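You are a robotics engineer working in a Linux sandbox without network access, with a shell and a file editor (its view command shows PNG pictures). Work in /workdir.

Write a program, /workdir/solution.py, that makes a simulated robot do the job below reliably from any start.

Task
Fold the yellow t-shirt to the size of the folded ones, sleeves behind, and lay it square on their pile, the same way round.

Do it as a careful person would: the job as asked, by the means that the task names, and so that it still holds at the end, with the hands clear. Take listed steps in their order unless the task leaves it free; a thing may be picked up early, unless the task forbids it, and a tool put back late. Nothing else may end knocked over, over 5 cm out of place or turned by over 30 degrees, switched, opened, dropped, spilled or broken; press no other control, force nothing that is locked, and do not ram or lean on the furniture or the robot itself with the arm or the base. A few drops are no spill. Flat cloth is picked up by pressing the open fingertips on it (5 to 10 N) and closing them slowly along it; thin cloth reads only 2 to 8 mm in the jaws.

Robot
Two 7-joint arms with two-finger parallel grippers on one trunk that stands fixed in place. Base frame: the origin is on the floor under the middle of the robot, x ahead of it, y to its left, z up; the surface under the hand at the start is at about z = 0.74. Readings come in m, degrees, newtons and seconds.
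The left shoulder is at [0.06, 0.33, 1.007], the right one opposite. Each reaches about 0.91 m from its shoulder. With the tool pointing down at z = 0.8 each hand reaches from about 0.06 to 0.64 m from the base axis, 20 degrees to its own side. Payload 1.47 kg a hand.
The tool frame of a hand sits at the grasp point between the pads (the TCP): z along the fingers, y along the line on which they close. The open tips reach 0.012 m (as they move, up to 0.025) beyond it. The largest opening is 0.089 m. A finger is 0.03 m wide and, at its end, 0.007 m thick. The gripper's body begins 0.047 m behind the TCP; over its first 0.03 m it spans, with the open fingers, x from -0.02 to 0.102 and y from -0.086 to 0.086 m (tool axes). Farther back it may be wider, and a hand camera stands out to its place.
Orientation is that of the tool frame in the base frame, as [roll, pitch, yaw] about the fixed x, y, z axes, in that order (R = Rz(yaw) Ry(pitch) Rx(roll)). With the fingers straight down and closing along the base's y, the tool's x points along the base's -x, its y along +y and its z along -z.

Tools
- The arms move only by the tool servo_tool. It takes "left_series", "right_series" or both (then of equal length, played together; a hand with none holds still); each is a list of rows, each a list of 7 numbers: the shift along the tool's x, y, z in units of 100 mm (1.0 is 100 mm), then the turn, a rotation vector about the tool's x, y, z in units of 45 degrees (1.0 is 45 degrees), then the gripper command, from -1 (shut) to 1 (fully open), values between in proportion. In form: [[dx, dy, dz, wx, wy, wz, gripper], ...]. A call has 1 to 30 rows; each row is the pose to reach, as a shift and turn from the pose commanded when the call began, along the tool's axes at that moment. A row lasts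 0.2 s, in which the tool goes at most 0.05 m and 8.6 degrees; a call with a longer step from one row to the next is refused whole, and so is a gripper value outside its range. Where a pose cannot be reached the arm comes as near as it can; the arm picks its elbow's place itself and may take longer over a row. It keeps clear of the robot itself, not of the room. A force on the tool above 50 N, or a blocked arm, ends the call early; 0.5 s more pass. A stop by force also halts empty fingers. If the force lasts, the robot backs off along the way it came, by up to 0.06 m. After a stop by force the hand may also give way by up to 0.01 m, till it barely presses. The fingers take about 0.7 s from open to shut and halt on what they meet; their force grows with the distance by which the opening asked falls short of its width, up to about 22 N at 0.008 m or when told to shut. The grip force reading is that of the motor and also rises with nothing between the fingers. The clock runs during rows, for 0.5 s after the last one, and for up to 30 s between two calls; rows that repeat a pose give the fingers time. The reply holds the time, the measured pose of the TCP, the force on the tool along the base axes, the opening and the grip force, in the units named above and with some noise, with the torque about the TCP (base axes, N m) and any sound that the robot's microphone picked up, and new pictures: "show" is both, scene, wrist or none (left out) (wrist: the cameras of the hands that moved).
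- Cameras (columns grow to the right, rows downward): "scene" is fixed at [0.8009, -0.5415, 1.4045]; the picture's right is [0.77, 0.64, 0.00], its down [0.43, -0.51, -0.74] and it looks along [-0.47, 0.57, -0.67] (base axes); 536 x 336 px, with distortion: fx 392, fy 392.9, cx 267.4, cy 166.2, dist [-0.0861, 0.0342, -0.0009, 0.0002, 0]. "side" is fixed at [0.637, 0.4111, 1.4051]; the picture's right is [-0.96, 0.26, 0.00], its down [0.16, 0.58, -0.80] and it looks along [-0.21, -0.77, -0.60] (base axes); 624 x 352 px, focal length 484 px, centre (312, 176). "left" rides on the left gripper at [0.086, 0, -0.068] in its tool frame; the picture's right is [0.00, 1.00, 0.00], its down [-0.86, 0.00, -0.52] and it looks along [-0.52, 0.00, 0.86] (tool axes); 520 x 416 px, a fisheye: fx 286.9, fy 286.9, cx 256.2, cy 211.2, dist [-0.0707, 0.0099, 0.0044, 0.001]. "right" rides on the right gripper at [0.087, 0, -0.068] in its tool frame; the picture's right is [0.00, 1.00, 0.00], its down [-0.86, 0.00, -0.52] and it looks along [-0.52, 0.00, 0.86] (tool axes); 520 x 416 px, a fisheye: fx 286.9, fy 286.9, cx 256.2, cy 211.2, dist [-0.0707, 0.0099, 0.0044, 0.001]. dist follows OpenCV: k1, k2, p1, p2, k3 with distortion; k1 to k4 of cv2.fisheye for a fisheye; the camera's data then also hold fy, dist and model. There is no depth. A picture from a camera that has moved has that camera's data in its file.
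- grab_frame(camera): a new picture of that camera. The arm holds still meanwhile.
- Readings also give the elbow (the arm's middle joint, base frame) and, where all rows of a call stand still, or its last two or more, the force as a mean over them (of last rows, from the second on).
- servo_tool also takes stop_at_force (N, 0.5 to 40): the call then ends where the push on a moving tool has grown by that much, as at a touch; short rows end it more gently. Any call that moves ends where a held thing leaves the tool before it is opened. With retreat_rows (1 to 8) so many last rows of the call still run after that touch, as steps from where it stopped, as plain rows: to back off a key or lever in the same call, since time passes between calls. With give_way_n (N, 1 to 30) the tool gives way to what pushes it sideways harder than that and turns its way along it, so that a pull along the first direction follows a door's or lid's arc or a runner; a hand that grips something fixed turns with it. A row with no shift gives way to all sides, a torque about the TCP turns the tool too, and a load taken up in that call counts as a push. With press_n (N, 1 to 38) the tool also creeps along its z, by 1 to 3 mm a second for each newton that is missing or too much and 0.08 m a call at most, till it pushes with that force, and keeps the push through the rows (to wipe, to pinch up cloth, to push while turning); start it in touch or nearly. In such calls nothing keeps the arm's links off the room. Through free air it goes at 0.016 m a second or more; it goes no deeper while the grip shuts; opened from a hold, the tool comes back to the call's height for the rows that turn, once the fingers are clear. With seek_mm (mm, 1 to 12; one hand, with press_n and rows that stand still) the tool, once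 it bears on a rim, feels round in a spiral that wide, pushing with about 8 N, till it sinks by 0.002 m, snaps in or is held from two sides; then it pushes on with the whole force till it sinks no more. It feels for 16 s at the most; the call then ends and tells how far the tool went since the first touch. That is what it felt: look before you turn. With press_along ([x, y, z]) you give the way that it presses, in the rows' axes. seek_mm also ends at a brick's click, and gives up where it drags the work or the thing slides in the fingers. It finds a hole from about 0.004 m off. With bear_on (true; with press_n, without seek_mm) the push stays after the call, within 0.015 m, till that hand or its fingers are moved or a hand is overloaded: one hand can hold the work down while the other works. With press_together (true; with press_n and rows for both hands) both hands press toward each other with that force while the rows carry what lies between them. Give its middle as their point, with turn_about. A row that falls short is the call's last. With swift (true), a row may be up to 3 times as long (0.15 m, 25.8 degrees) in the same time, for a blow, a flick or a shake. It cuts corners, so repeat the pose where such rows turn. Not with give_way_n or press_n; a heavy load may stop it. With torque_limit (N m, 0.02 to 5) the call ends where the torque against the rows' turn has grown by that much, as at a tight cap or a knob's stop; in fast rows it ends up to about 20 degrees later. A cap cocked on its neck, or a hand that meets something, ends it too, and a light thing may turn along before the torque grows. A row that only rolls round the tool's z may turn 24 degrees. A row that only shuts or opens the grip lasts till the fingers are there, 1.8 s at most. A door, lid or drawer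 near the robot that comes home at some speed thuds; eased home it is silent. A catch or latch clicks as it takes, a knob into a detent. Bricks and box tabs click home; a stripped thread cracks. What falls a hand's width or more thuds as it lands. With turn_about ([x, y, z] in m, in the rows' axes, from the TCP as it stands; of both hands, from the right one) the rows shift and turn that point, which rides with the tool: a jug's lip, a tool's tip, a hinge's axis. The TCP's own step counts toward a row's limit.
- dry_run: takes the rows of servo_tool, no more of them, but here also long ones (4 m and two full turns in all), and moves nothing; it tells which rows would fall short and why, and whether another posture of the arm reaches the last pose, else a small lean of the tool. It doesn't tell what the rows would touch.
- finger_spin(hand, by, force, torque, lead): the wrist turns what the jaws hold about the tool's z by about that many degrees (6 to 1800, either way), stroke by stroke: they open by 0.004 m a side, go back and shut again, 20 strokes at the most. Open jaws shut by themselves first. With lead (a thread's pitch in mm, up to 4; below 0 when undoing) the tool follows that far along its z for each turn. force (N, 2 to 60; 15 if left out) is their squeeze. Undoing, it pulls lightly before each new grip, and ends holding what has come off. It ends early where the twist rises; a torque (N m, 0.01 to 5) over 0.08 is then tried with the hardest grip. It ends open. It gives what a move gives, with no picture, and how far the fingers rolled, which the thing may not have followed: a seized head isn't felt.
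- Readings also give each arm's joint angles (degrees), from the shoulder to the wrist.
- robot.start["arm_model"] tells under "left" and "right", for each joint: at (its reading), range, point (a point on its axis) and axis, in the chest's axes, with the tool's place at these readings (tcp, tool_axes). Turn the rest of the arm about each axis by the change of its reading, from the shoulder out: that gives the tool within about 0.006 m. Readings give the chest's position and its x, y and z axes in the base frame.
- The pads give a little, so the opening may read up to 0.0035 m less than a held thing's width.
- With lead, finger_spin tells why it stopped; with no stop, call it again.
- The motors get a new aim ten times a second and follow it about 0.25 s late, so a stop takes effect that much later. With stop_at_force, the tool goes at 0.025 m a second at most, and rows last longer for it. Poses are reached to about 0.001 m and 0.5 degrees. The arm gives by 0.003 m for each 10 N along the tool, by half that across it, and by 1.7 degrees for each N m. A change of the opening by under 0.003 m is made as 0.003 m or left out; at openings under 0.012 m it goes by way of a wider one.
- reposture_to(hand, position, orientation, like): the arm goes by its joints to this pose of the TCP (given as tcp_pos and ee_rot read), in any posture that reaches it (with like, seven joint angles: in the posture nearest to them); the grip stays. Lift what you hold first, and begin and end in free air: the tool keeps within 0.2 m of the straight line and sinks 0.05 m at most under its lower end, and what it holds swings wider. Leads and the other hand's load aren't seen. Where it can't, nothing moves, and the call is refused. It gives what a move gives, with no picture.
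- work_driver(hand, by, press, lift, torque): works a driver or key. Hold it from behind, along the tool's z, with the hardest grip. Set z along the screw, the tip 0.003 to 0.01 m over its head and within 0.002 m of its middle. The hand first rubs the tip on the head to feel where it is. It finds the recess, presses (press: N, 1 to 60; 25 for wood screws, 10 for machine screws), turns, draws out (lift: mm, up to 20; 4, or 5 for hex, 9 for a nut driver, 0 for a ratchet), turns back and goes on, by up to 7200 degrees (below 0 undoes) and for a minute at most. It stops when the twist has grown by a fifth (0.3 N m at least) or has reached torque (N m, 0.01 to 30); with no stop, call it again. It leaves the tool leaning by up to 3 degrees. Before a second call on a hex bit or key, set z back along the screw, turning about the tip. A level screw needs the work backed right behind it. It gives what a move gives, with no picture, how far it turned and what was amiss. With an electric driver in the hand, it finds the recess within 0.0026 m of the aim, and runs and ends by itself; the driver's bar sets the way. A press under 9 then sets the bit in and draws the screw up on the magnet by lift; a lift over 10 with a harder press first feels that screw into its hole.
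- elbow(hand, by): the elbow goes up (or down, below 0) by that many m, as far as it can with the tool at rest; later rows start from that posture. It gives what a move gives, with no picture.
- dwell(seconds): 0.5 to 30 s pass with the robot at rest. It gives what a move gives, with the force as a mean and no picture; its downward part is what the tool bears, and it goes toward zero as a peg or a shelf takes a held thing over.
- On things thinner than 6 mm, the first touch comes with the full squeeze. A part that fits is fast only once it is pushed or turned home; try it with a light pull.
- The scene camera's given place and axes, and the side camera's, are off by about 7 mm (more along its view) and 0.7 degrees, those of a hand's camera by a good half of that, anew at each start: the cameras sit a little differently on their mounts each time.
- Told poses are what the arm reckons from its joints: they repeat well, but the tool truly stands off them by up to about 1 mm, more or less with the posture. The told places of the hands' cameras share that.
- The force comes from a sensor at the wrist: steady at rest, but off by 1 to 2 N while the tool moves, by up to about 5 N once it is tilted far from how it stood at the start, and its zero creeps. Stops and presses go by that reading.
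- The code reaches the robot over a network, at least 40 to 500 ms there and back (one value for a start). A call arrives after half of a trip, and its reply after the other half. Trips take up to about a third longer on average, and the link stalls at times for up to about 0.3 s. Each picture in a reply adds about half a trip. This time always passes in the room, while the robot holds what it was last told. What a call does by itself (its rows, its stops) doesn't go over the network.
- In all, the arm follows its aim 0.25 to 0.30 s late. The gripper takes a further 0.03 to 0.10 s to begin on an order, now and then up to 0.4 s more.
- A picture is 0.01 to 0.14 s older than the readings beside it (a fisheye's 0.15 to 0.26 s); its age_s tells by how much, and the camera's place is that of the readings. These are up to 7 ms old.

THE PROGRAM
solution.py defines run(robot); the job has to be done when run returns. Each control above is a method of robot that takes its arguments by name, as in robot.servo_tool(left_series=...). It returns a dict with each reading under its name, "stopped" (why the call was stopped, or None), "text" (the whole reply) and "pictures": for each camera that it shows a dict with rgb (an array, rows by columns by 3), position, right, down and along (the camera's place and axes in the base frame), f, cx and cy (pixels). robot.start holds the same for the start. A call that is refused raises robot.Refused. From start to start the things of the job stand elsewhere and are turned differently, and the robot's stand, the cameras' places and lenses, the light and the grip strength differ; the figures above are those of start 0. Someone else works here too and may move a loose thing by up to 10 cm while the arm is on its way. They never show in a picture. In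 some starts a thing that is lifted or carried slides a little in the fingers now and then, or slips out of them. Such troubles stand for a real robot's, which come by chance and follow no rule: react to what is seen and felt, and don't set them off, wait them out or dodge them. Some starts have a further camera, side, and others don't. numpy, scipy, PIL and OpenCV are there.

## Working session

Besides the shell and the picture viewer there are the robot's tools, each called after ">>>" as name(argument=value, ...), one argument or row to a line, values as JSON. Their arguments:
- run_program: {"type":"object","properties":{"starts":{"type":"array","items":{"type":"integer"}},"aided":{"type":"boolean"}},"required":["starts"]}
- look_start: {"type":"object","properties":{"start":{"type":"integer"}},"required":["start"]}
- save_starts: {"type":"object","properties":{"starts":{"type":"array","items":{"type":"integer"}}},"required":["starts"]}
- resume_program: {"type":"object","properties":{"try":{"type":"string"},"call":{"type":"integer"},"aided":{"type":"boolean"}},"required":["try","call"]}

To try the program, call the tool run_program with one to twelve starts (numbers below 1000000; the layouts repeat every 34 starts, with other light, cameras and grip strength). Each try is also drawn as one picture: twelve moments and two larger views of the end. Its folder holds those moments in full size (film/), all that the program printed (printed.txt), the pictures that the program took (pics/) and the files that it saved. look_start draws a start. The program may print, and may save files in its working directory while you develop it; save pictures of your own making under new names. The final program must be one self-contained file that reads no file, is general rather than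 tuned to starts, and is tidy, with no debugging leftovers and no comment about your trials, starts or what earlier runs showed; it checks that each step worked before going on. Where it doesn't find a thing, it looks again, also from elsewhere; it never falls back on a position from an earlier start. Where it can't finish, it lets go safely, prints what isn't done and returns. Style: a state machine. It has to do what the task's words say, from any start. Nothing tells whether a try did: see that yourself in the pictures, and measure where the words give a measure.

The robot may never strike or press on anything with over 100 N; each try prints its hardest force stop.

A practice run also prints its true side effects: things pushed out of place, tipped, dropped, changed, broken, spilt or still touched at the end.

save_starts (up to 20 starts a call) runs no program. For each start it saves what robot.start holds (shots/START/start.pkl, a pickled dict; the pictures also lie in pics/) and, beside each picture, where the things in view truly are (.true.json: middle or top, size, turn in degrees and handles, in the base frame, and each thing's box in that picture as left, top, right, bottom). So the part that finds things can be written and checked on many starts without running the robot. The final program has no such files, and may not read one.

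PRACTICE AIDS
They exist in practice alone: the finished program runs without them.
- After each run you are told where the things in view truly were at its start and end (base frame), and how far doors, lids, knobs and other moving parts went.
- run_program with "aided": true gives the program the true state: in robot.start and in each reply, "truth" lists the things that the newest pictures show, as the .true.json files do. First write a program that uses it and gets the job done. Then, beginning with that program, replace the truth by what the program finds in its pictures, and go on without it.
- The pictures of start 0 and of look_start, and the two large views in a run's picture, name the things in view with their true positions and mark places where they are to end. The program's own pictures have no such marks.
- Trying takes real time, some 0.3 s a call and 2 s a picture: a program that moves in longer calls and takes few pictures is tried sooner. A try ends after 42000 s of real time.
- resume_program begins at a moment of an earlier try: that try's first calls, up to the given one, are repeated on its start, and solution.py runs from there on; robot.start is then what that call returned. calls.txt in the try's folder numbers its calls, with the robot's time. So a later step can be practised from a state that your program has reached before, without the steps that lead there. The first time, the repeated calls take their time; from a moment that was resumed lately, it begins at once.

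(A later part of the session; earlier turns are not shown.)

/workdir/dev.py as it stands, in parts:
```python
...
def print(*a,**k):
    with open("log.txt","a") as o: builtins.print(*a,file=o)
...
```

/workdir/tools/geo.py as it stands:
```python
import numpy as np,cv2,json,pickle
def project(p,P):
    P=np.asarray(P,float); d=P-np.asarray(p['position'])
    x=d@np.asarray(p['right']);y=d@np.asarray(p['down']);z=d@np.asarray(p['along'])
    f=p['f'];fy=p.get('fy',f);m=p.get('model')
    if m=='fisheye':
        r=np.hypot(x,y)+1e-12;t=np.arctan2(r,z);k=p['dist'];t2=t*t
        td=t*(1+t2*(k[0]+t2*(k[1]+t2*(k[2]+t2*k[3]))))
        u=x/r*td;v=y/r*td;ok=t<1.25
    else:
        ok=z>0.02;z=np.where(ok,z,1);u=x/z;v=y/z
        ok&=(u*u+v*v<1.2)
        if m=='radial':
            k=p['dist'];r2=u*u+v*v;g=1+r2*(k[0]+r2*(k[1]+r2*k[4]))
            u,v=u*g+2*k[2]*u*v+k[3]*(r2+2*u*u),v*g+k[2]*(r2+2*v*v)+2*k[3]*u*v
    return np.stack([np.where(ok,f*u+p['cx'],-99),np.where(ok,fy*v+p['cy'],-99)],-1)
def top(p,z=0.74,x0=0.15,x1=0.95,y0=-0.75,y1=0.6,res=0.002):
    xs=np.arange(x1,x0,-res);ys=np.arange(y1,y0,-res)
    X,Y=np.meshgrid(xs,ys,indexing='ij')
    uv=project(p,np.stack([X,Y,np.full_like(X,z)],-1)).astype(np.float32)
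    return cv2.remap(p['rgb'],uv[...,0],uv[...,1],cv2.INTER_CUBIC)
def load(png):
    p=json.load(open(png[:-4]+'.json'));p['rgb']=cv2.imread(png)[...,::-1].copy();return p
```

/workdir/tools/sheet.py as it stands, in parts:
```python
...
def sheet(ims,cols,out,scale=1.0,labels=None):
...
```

View /workdir/v/a.png

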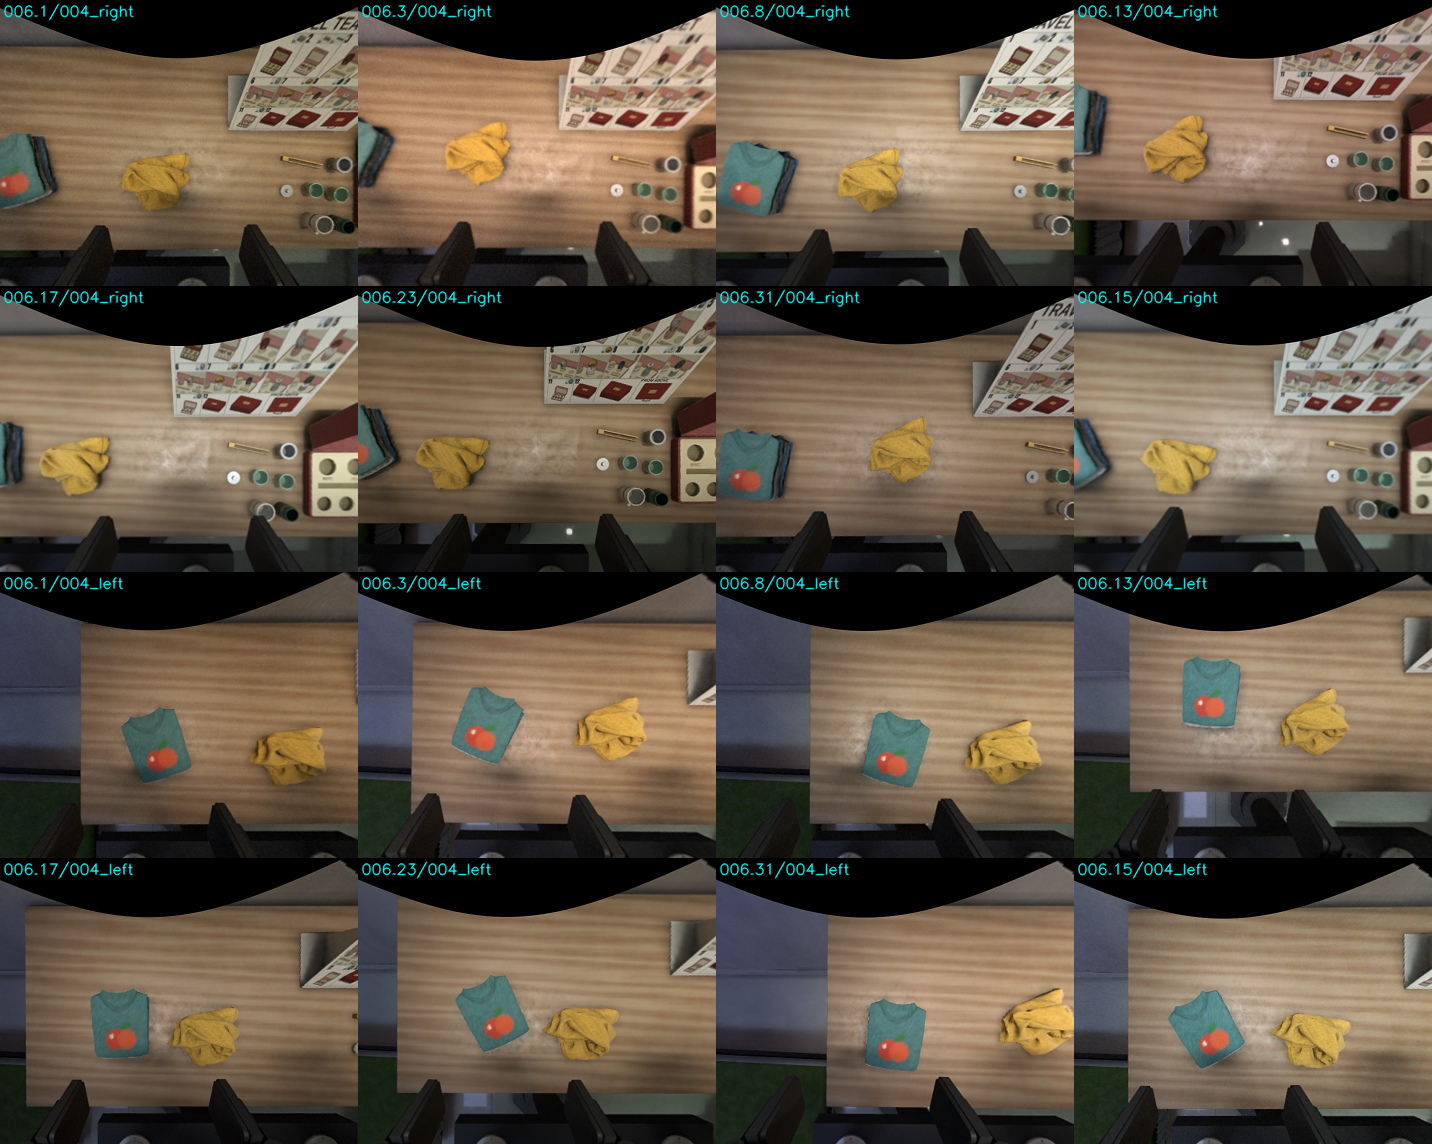

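```bash
cd /workdir; python3 - <<'E'
import sys;sys.path.insert(0,'tools')
from geo import *;from sheet import sheet
import glob
ims=[];lab=[]
for n in range(34):
    acc=None
    for c in ['scene','side','right','left']:
        f=f'shots/{n}/pics/000_{c}.png'
        if not glob.glob(f):continue
        t=top(load(f),.74,.15,1.1,-.85,.65,.0075)[...,::-1].astype(float)
        ok=(t[...,2]>t[...,0]*1.2)&(t[...,2]>50)
        if acc is None:acc=t.copy();seen=ok
        else: acc[ok&~seen]=t[ok&~seen];seen|=ok
    acc=acc.astype(np.uint8)
    for x in(.22,.27,.32,.37):acc[int((1.1-x)/.0075),95:115]=(255,0,255)
    ims.append(acc);lab.append(n)
sheet(ims,7,'v/a.png',1.0,lab)
E
```

```text
(no output)
```

View /workdir/v/a.png

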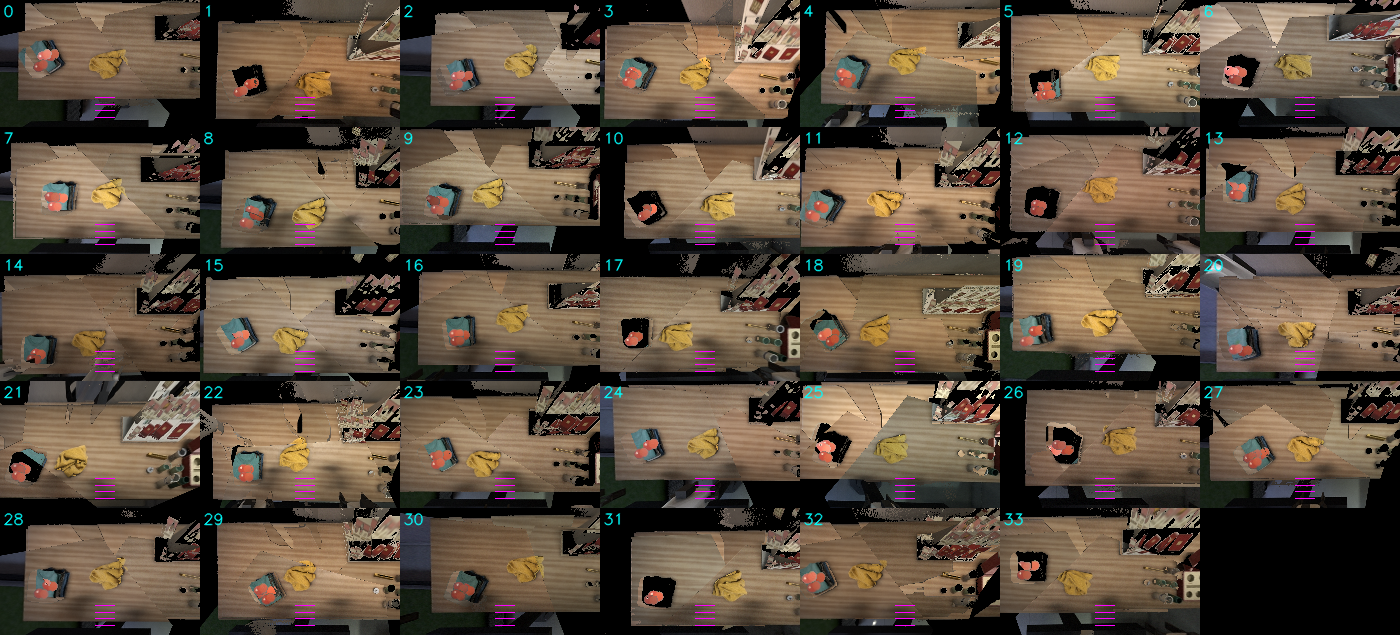

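```bash
cd /workdir; python3 - <<'E'
import sys;sys.path.insert(0,'tools')
from geo import *
def grid(f,x0,x1,y0,y1,z=.743,res=.0008,pts=()):
    t=top(load(f),z,x0,x1,y0,y1,res)[...,::-1].copy()
    for x in np.arange(np.ceil(x0*20)/20,x1,.05):
        r=int((x1-x)/res);t[r,::4]=(255,0,0);cv2.putText(t,'%.2f'%x,(0,r-2),0,.4,(255,0,0),1)
    for y in np.arange(np.ceil(y0*20)/20,y1,.05):
        c=min(int((y1-y)/res),t.shape[1]-1);t[::4,c]=(255,0,0);cv2.putText(t,'%.2f'%y,(c+2,12),0,.4,(255,0,0),1)
    for p in pts:cv2.circle(t,(int((y1-p[1])/res),int((x1-p[0])/res)),4,(255,0,255),-1)
    return t
a=grid('runs/006_start20/pics/031_left.png',.22,.72,-.39,.13,pts=[[0.267,-0.253],[0.278,0.027],[0.601,0.095],[0.554,-0.346],[0.664,-0.141]])
b=grid('runs/006_start1/pics/004_right.png',.22,.72,-.39,.13,pts=[(.549,-.299),(.449,-.101),(.376,-.168)])
c=grid('runs/006_start20/pics/016_right.png',.22,.72,-.39,.13,pts=[[0.545,-0.26],[0.592,0.006],[0.392,0.068],[0.308,-0.239],[0.31,-0.005]])
d=grid('runs/006_start20/pics/004_left.png',.2,.7,.02,.54,z=.802,pts=[[.428,.285]])
h=min(x.shape[0] for x in(a,b,c,d));w=min(x.shape[1] for x in(a,b,c,d))
cv2.imwrite('v/a.png',np.vstack([np.hstack([a[:h,:w],b[:h,:w]]),np.hstack([c[:h,:w],d[:h,:w]])]))
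E
```

```text
(no output)
```

View /workdir/v/a.png

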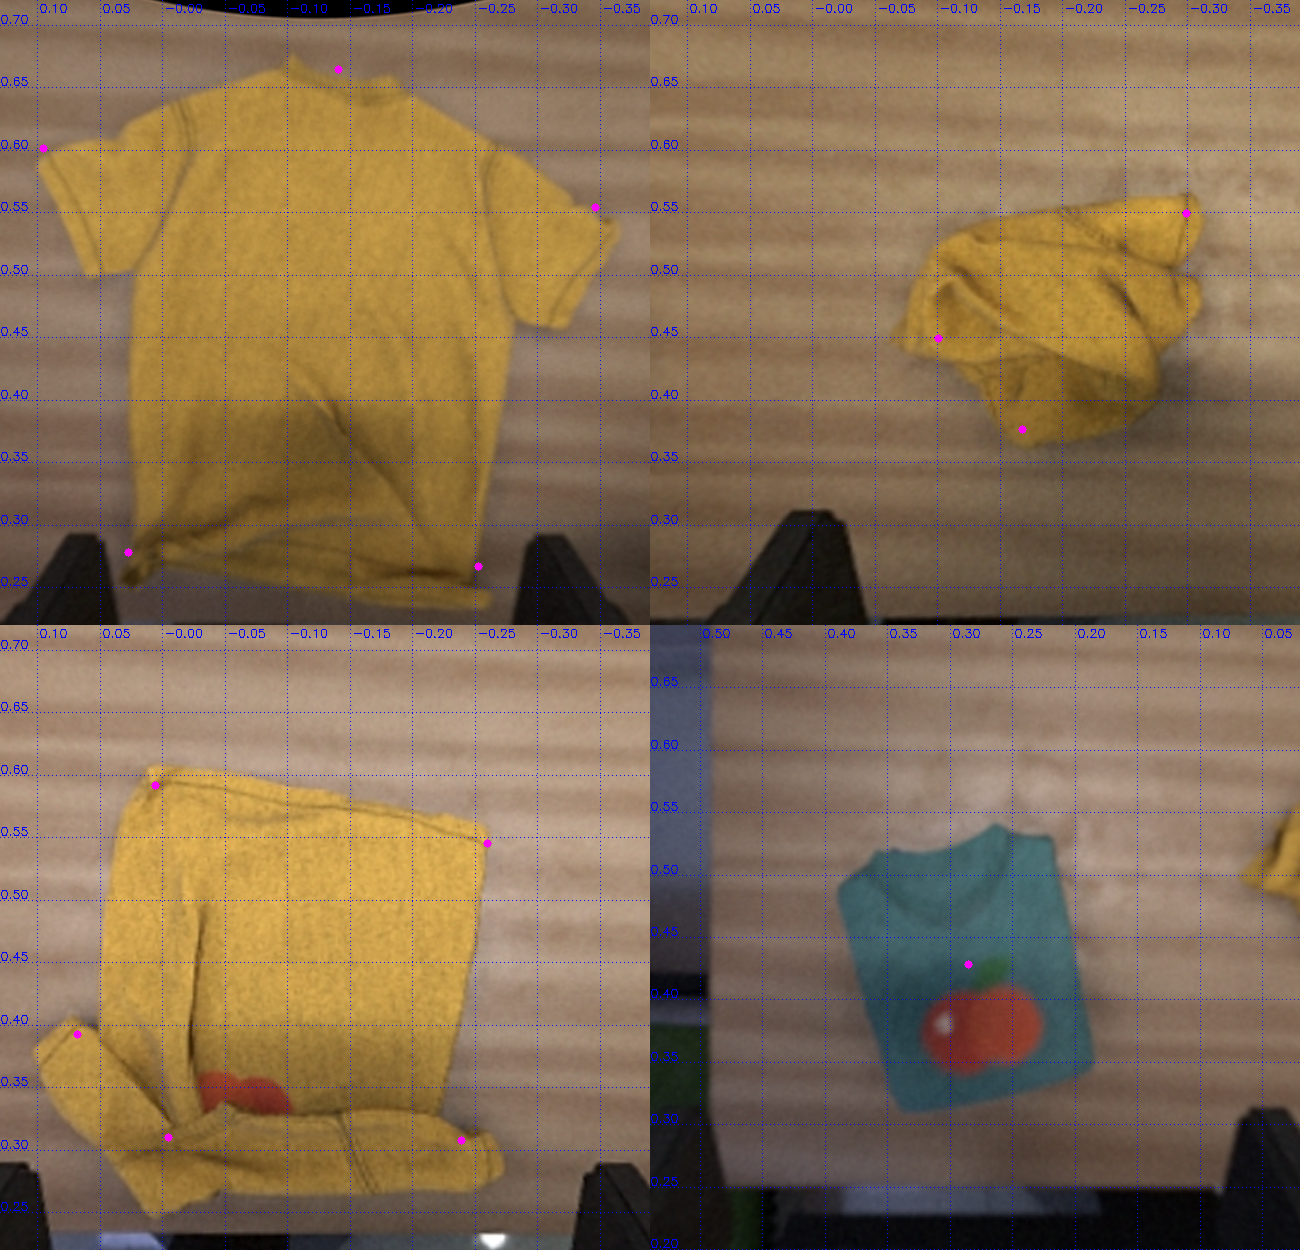

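```bash
cd /workdir; python3 - <<'E'
import sys;sys.path.insert(0,'tools')
from geo import *;from sheet import sheet
import glob
ims=[]
for s in (1,3,8,13,17,23,31,15):
    T={}
    for f in glob.glob(f'shots/{s}/pics/*.true.json'):
        for t in json.load(open(f))['things']:T[t['name']]=t
    t=T['folded teal t-shirt']
    if s==1:print([T[k] for k in T if 'shirt' in k])
    c=np.array(t['centre']);res=.001
    im=top(load(f'runs/006_start{s}/pics/004_left.png'),.802,c[0]-.17,c[0]+.17,c[1]-.17,c[1]+.17,res)[...,::-1].copy()
    a=np.radians(t['yaw']);R=np.array([[np.cos(a),-np.sin(a)],[np.sin(a),np.cos(a)]])
    P=np.array([[1,1],[1,-1],[-1,-1],[-1,1]])*np.array(t['size'][:2])/2@R.T
    cv2.polylines(im,[np.int32([[(.17-p[1])/res,(.17-p[0])/res] for p in P])],True,(255,0,255),1);ims.append(im)
sheet(ims,4,'v/a.png')
E
```

```text
[{'name': 'yellow t-shirt', 'centre': [0.471, -0.211, 0.766], 'corners': [[0.515, -0.105, 0.748], [0.363, -0.165, 0.745], [0.401, -0.283, 0.771], [0.561, -0.311, 0.747]], 'top_z': 0.813, 'own_corners': [[0.488, -0.219, 0.741], [0.459, -0.159, 0.741], [0.441, -0.121, 0.745], [0.53, -0.29, 0.741]], 'lies_open': 0.24, 'neck': [0.481, -0.096, 0.741], 'box': [49, 55, 198, 193]}, {'name': 'folded teal t-shirt', 'centre': [0.505, 0.253, 0.792], 'size': [0.189, 0.229, 0.021], 'yaw': -72.0, 'tilt': 0, 'foot_top_z': [0.782, 0.802], 'box': [342, 72, 459, 232]}, {'name': 'folded cream t-shirt', 'centre': [0.504, 0.252, 0.771], 'size': [0.189, 0.229, 0.021], 'yaw': -71.0, 'tilt': 0, 'foot_top_z': [0.758, 0.783], 'box': [336, 66, 450, 218]}, {'name': 'folded blue t-shirt', 'centre': [0.512, 0.251, 0.75], 'size': [0.189, 0.229, 0.021], 'yaw': -73.0, 'tilt': 0, 'foot_top_z': [0.738, 0.762], 'box': [335, 89, 376, 215]}]
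```

View /workdir/v/a.png

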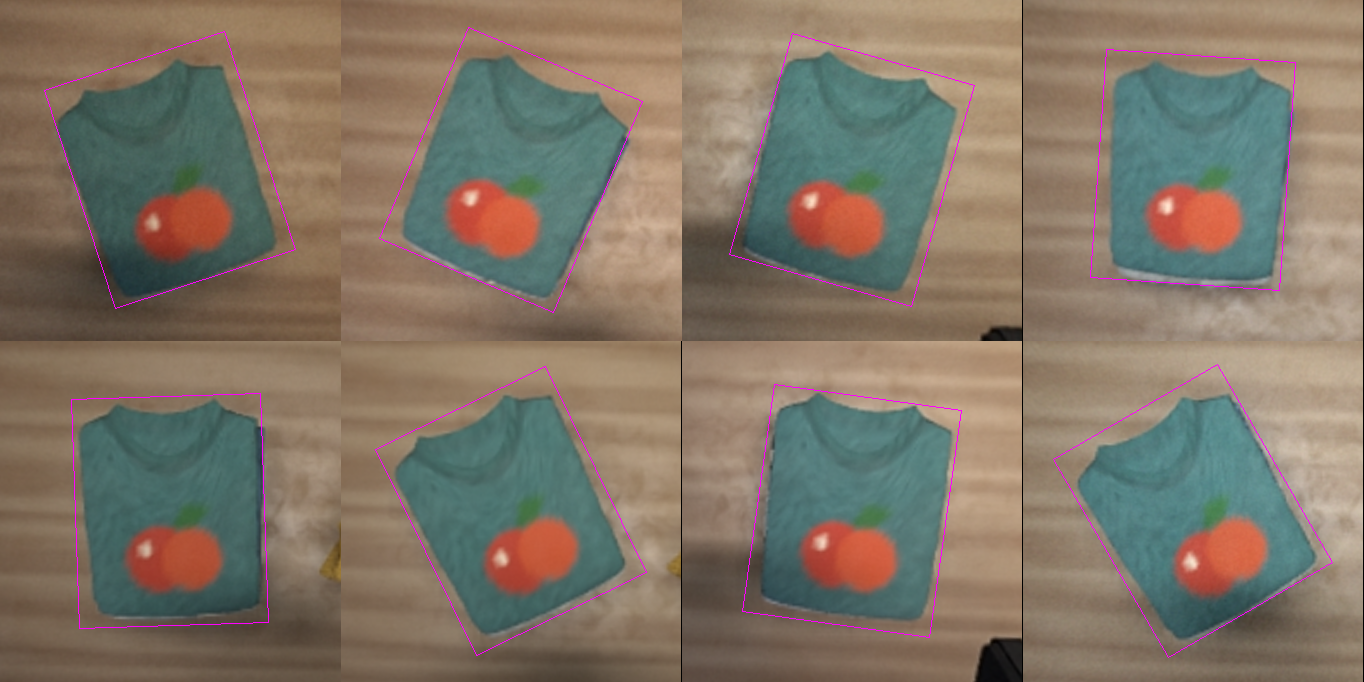

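```bash
cd /workdir; for d in runs/005_*; do echo -n "$d: "; ls $d/pics/*_right.png | xargs -n1 basename | tr '\n' ' '; echo; done; python3 - <<'E'
import sys;sys.path.insert(0,'tools')
from geo import *;from sheet import sheet
import glob
ims=[];lab=[]
for f in sorted(glob.glob('runs/005_*/pics/*_right.png'))+sorted(glob.glob('runs/004_*/pics/*_right.png')):
    p=load(f)
    if '000_' in f or abs(p['position'][2]-1.24)>.03 or p['along'][2]>-.95:continue
    x,y=p['position'][:2];ims.append(top(p,.745,x-.33,x+.3,y-.35,y+.35,.0025)[...,::-1].copy());lab.append(f[5:].replace('_start','.').replace('/pics','')[:-10])
print(len(ims));sheet(ims,5,'v/a.png',1,lab)
E
```

```text
runs/005_start0: 000_right.png 003_right.png 011_right.png 015_right.png 026_right.png 030_right.png 
runs/005_start1: 000_right.png 003_right.png 011_right.png 016_right.png 026_right.png 030_right.png 
runs/005_start10: 000_right.png 003_right.png 011_right.png 015_right.png 026_right.png 031_right.png 
runs/005_start14: 000_right.png 003_right.png 011_right.png 016_right.png 026_right.png 031_right.png 
runs/005_start15: 000_right.png 003_right.png 011_right.png 015_right.png 029_right.png 034_right.png 
runs/005_start17: 000_right.png 003_right.png 010_right.png 014_right.png 024_right.png 028_right.png 
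runs/005_start20: 000_right.png 002_right.png 
runs/005_start21: 000_right.png 003_right.png 011_right.png 015_right.png 025_right.png 029_right.png 
runs/005_start22: 000_right.png 003_right.png 011_right.png 015_right.png 025_right.png 030_right.png 
runs/005_start24: 000_right.png 002_right.png 
runs/005_start3: 000_right.png 003_right.png 011_right.png 016_right.png 026_right.png 031_right.png 
runs/005_start8: 000_right.png 002_right.png 
28
```

View /workdir/v/a.png

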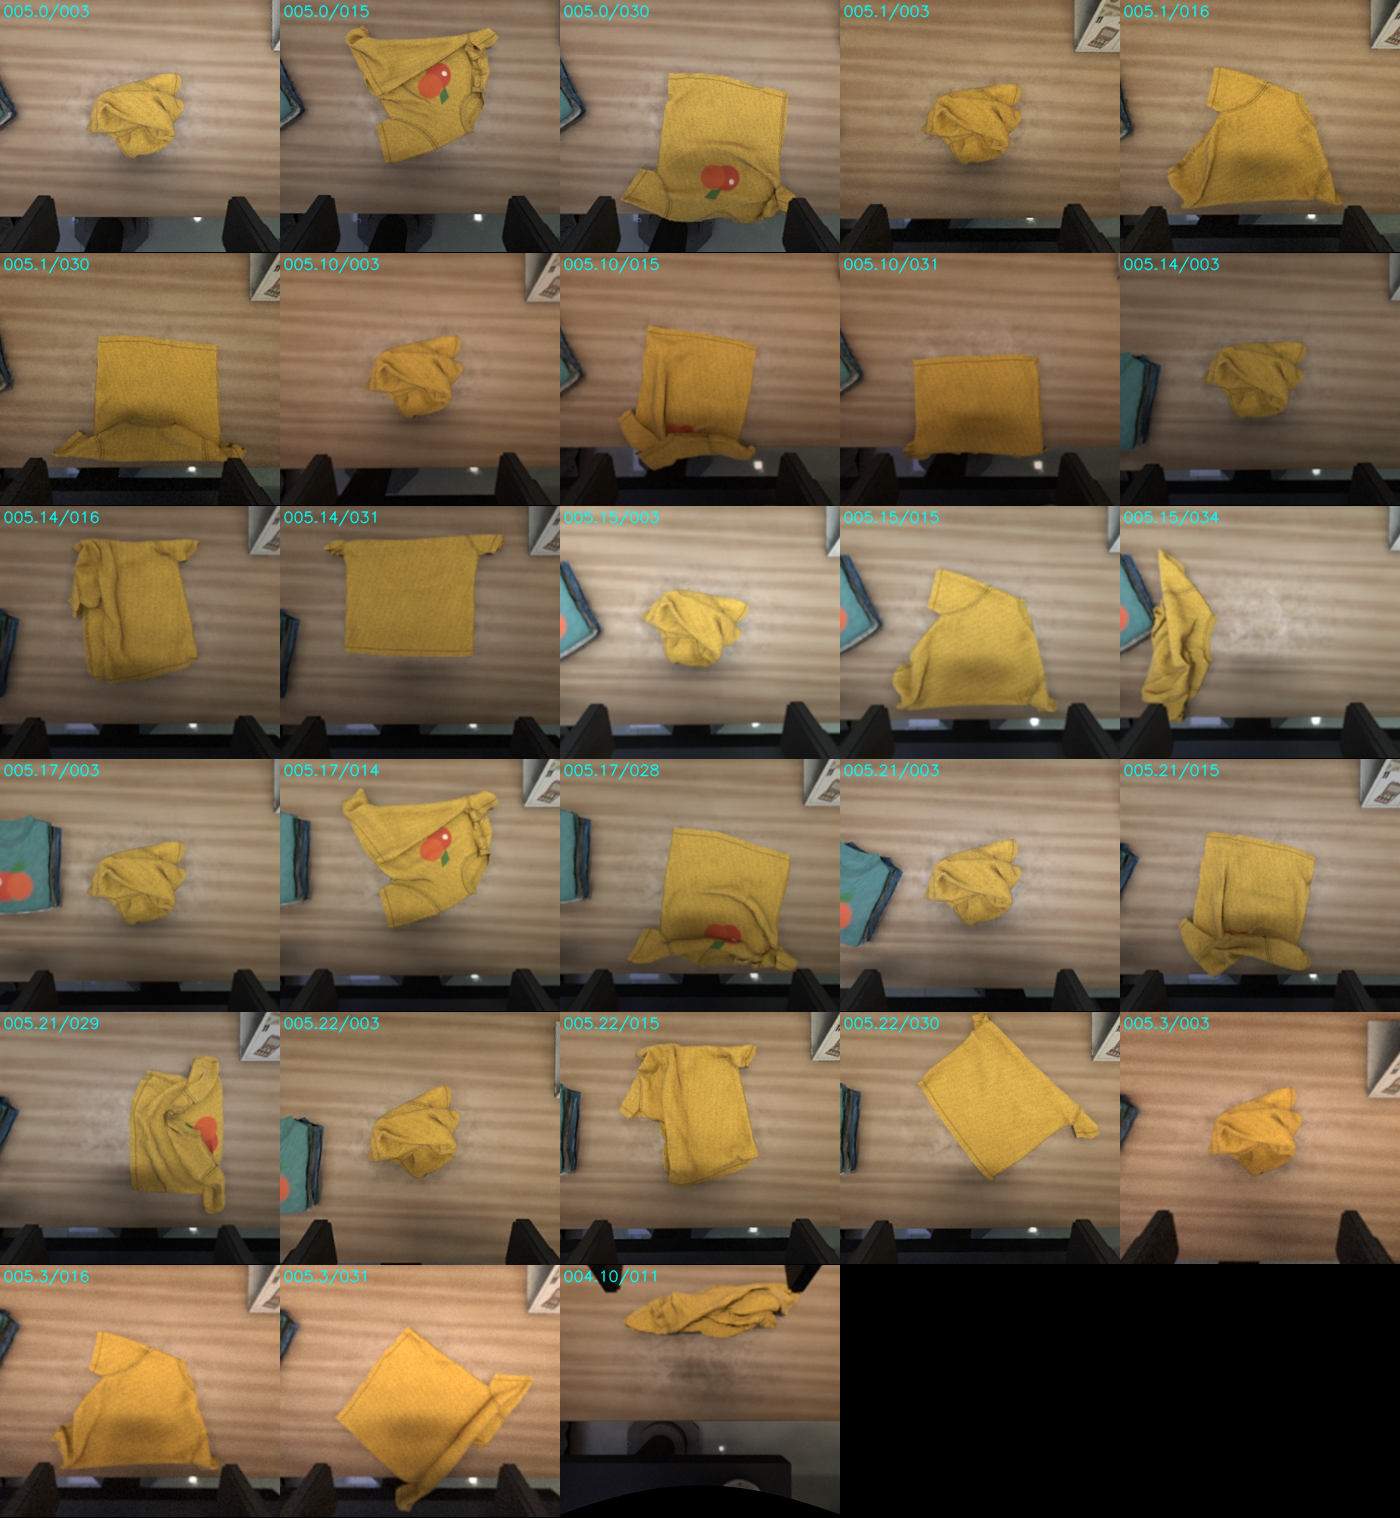

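```bash
cd /workdir; python3 - <<'E'
import pickle,numpy as np,cv2
from scipy.spatial.transform import Rotation as R
for n in range(0,34,2):
    s=pickle.load(open(f'shots/{n}/start.pkl','rb'));o=[]
    for h in('left','right'):
        p=s['pictures'][h];M=R.from_euler('xyz',s[h+'_ee_rot'],degrees=True).as_matrix()
        o+=[p.get('model'),p['rgb'].shape[:2],round(p['f']),round(p['cx']),round(p['cy']),(M.T@(np.array(p['position'])-s[h+'_tcp_pos'])).round(3),(M.T@p['along']).round(2)]
    print(n,*o)
print({k:type(v) for k,v in p.items()})
import glob
a=[cv2.imread(f) for f in glob.glob('shots/*/pics/000_left.png')];a=[x for x in a if x.shape==a[0].shape]
cv2.imwrite('v/a.png',np.hstack([np.max(a,0),cv2.imread('runs/006_start20/pics/028_right.png')]))
E
```

```text
0 fisheye (416, 520) 287 256 211 [ 0.087  0.001 -0.068] [-0.52 -0.    0.86] fisheye (416, 520) 287 256 211 [ 0.087  0.001 -0.068] [-0.52 -0.    0.86]
2 fisheye (416, 520) 287 256 211 [ 0.086 -0.001 -0.069] [-0.52  0.    0.86] fisheye (416, 520) 287 256 211 [ 0.086  0.    -0.068] [-0.52  0.    0.86]
4 fisheye (416, 520) 287 256 211 [ 0.086  0.    -0.068] [-0.52  0.    0.86] fisheye (416, 520) 287 256 211 [ 0.086  0.    -0.068] [-0.52  0.    0.86]
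6 fisheye (416, 520) 287 256 211 [ 0.086  0.001 -0.068] [-0.52 -0.    0.86] fisheye (416, 520) 287 256 211 [ 0.087  0.    -0.068] [-0.52 -0.    0.86]
8 fisheye (416, 520) 287 256 211 [ 0.086  0.001 -0.069] [-0.52  0.    0.86] fisheye (416, 520) 287 256 211 [ 0.087  0.    -0.068] [-0.52  0.    0.86]
10 fisheye (416, 520) 287 256 211 [ 0.086 -0.    -0.068] [-0.52  0.    0.86] fisheye (416, 520) 287 256 211 [ 0.086  0.    -0.068] [-0.52  0.    0.86]
12 fisheye (416, 520) 287 256 211 [ 0.086 -0.    -0.068] [-0.52  0.    0.86] fisheye (416, 520) 287 256 211 [ 0.086  0.    -0.068] [-0.52  0.    0.86]
14 fisheye (416, 520) 287 256 211 [ 0.087  0.001 -0.068] [-0.52  0.    0.86] fisheye (416, 520) 287 256 211 [ 0.087  0.    -0.068] [-0.52  0.    0.86]
16 fisheye (416, 520) 287 256 211 [ 0.086  0.001 -0.068] [-0.51  0.    0.86] fisheye (416, 520) 287 256 211 [ 0.087  0.    -0.068] [-0.51  0.    0.86]
18 fisheye (416, 520) 287 256 211 [ 0.086  0.    -0.069] [-0.52  0.    0.86] fisheye (416, 520) 287 256 211 [ 0.086  0.    -0.068] [-0.52  0.    0.86]
20 fisheye (416, 520) 287 256 211 [ 0.086  0.    -0.068] [-0.52 -0.    0.86] fisheye (416, 520) 287 256 211 [ 0.09   0.001 -0.066] [-0.52 -0.    0.86]
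22 fisheye (416, 520) 287 256 211 [ 0.087 -0.001 -0.068] [-0.52  0.    0.86] fisheye (416, 520) 287 256 211 [ 0.086 -0.001 -0.068] [-0.52  0.    0.86]
24 fisheye (416, 520) 287 256 211 [ 0.087 -0.    -0.068] [-0.52  0.    0.86] fisheye (416, 520) 287 256 211 [ 0.087 -0.001 -0.068] [-0.52  0.    0.86]
26 fisheye (416, 520) 287 256 211 [ 0.087 -0.    -0.068] [-0.52 -0.    0.86] fisheye (416, 520) 287 256 211 [ 0.086 -0.    -0.068] [-0.52 -0.    0.86]
28 fisheye (416, 520) 287 256 211 [ 0.087 -0.    -0.068] [-0.52  0.    0.86] fisheye (416, 520) 287 256 211 [ 0.087 -0.    -0.068] [-0.52  0.    0.86]
30 fisheye (416, 520) 287 256 211 [ 0.086 -0.001 -0.068] [-0.52  0.    0.86] fisheye (416, 520) 287 256 211 [ 0.086 -0.    -0.068] [-0.52 -0.    0.86]
32 fisheye (416, 520) 287 256 211 [ 0.087 -0.001 -0.068] [-0.52  0.    0.85] fisheye (416, 520) 287 256 211 [ 0.086 -0.    -0.068] [-0.52  0.    0.86]
{'position': <class 'numpy.ndarray'>, 'right': <class 'numpy.ndarray'>, 'down': <class 'numpy.ndarray'>, 'along': <class 'numpy.ndarray'>, 'f': <class 'float'>, 'cx': <class 'float'>, 'cy': <class 'float'>, 'fy': <class 'float'>, 'dist': <class 'numpy.ndarray'>, 'model': <class 'str'>, 'age_s': <class 'float'>, 'rgb': <class 'numpy.ndarray'>}
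```

View /workdir/v/a.png

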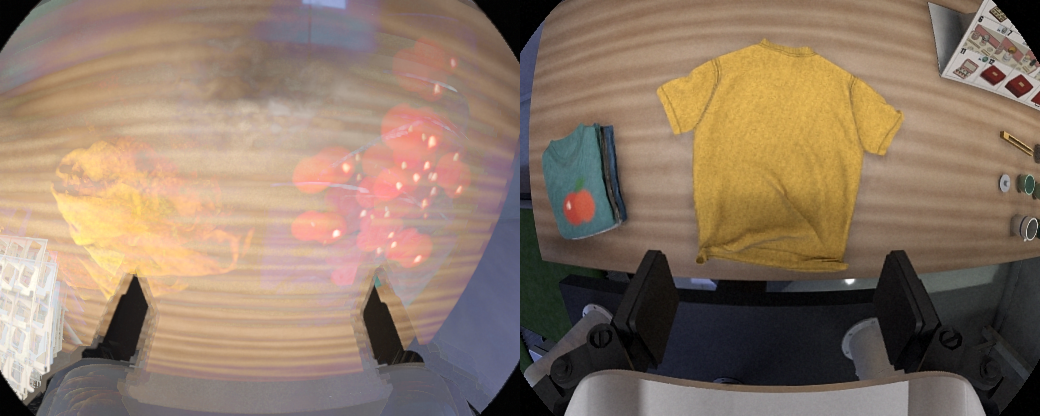

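```bash
cd /workdir; cat > /tmp/cal.py <<'E'
import sys;sys.path.insert(0,'/workdir/tools')
from geo import *;from sheet import sheet
from scipy.spatial.transform import Rotation as R
ims=[]
for n in (0,3,5,9,12,20):
    s=pickle.load(open(f'shots/{n}/start.pkl','rb'));h='left' if n%2 else 'right'
    p=s['pictures'][h];M=R.from_euler('xyz',s[h+'_ee_rot'],degrees=True).as_matrix();t=np.array(s[h+'_tcp_pos'])
    im=(255*(p['rgb'][...,::-1]/255.)**.55).astype(np.uint8);im=cv2.resize(im,None,fx=2,fy=2,interpolation=cv2.INTER_CUBIC)
    for g in(1,-1):
        P=np.array([[-.015,.0444,-.025],[-.015,.0444,.012],[.015,.0444,.012],[.015,.0514,.012],[.015,.0514,-.025]])*[1,g,1]
        uv=project(p,t+P@M.T)*2+.5;cv2.polylines(im,[np.int32(uv.round())],False,(0,255,0),1)
    ims.append(im[470:780,160:860])
sheet(ims,2,'v/a.png')
E
python3 /tmp/cal.py
```

```text
(no output)
```

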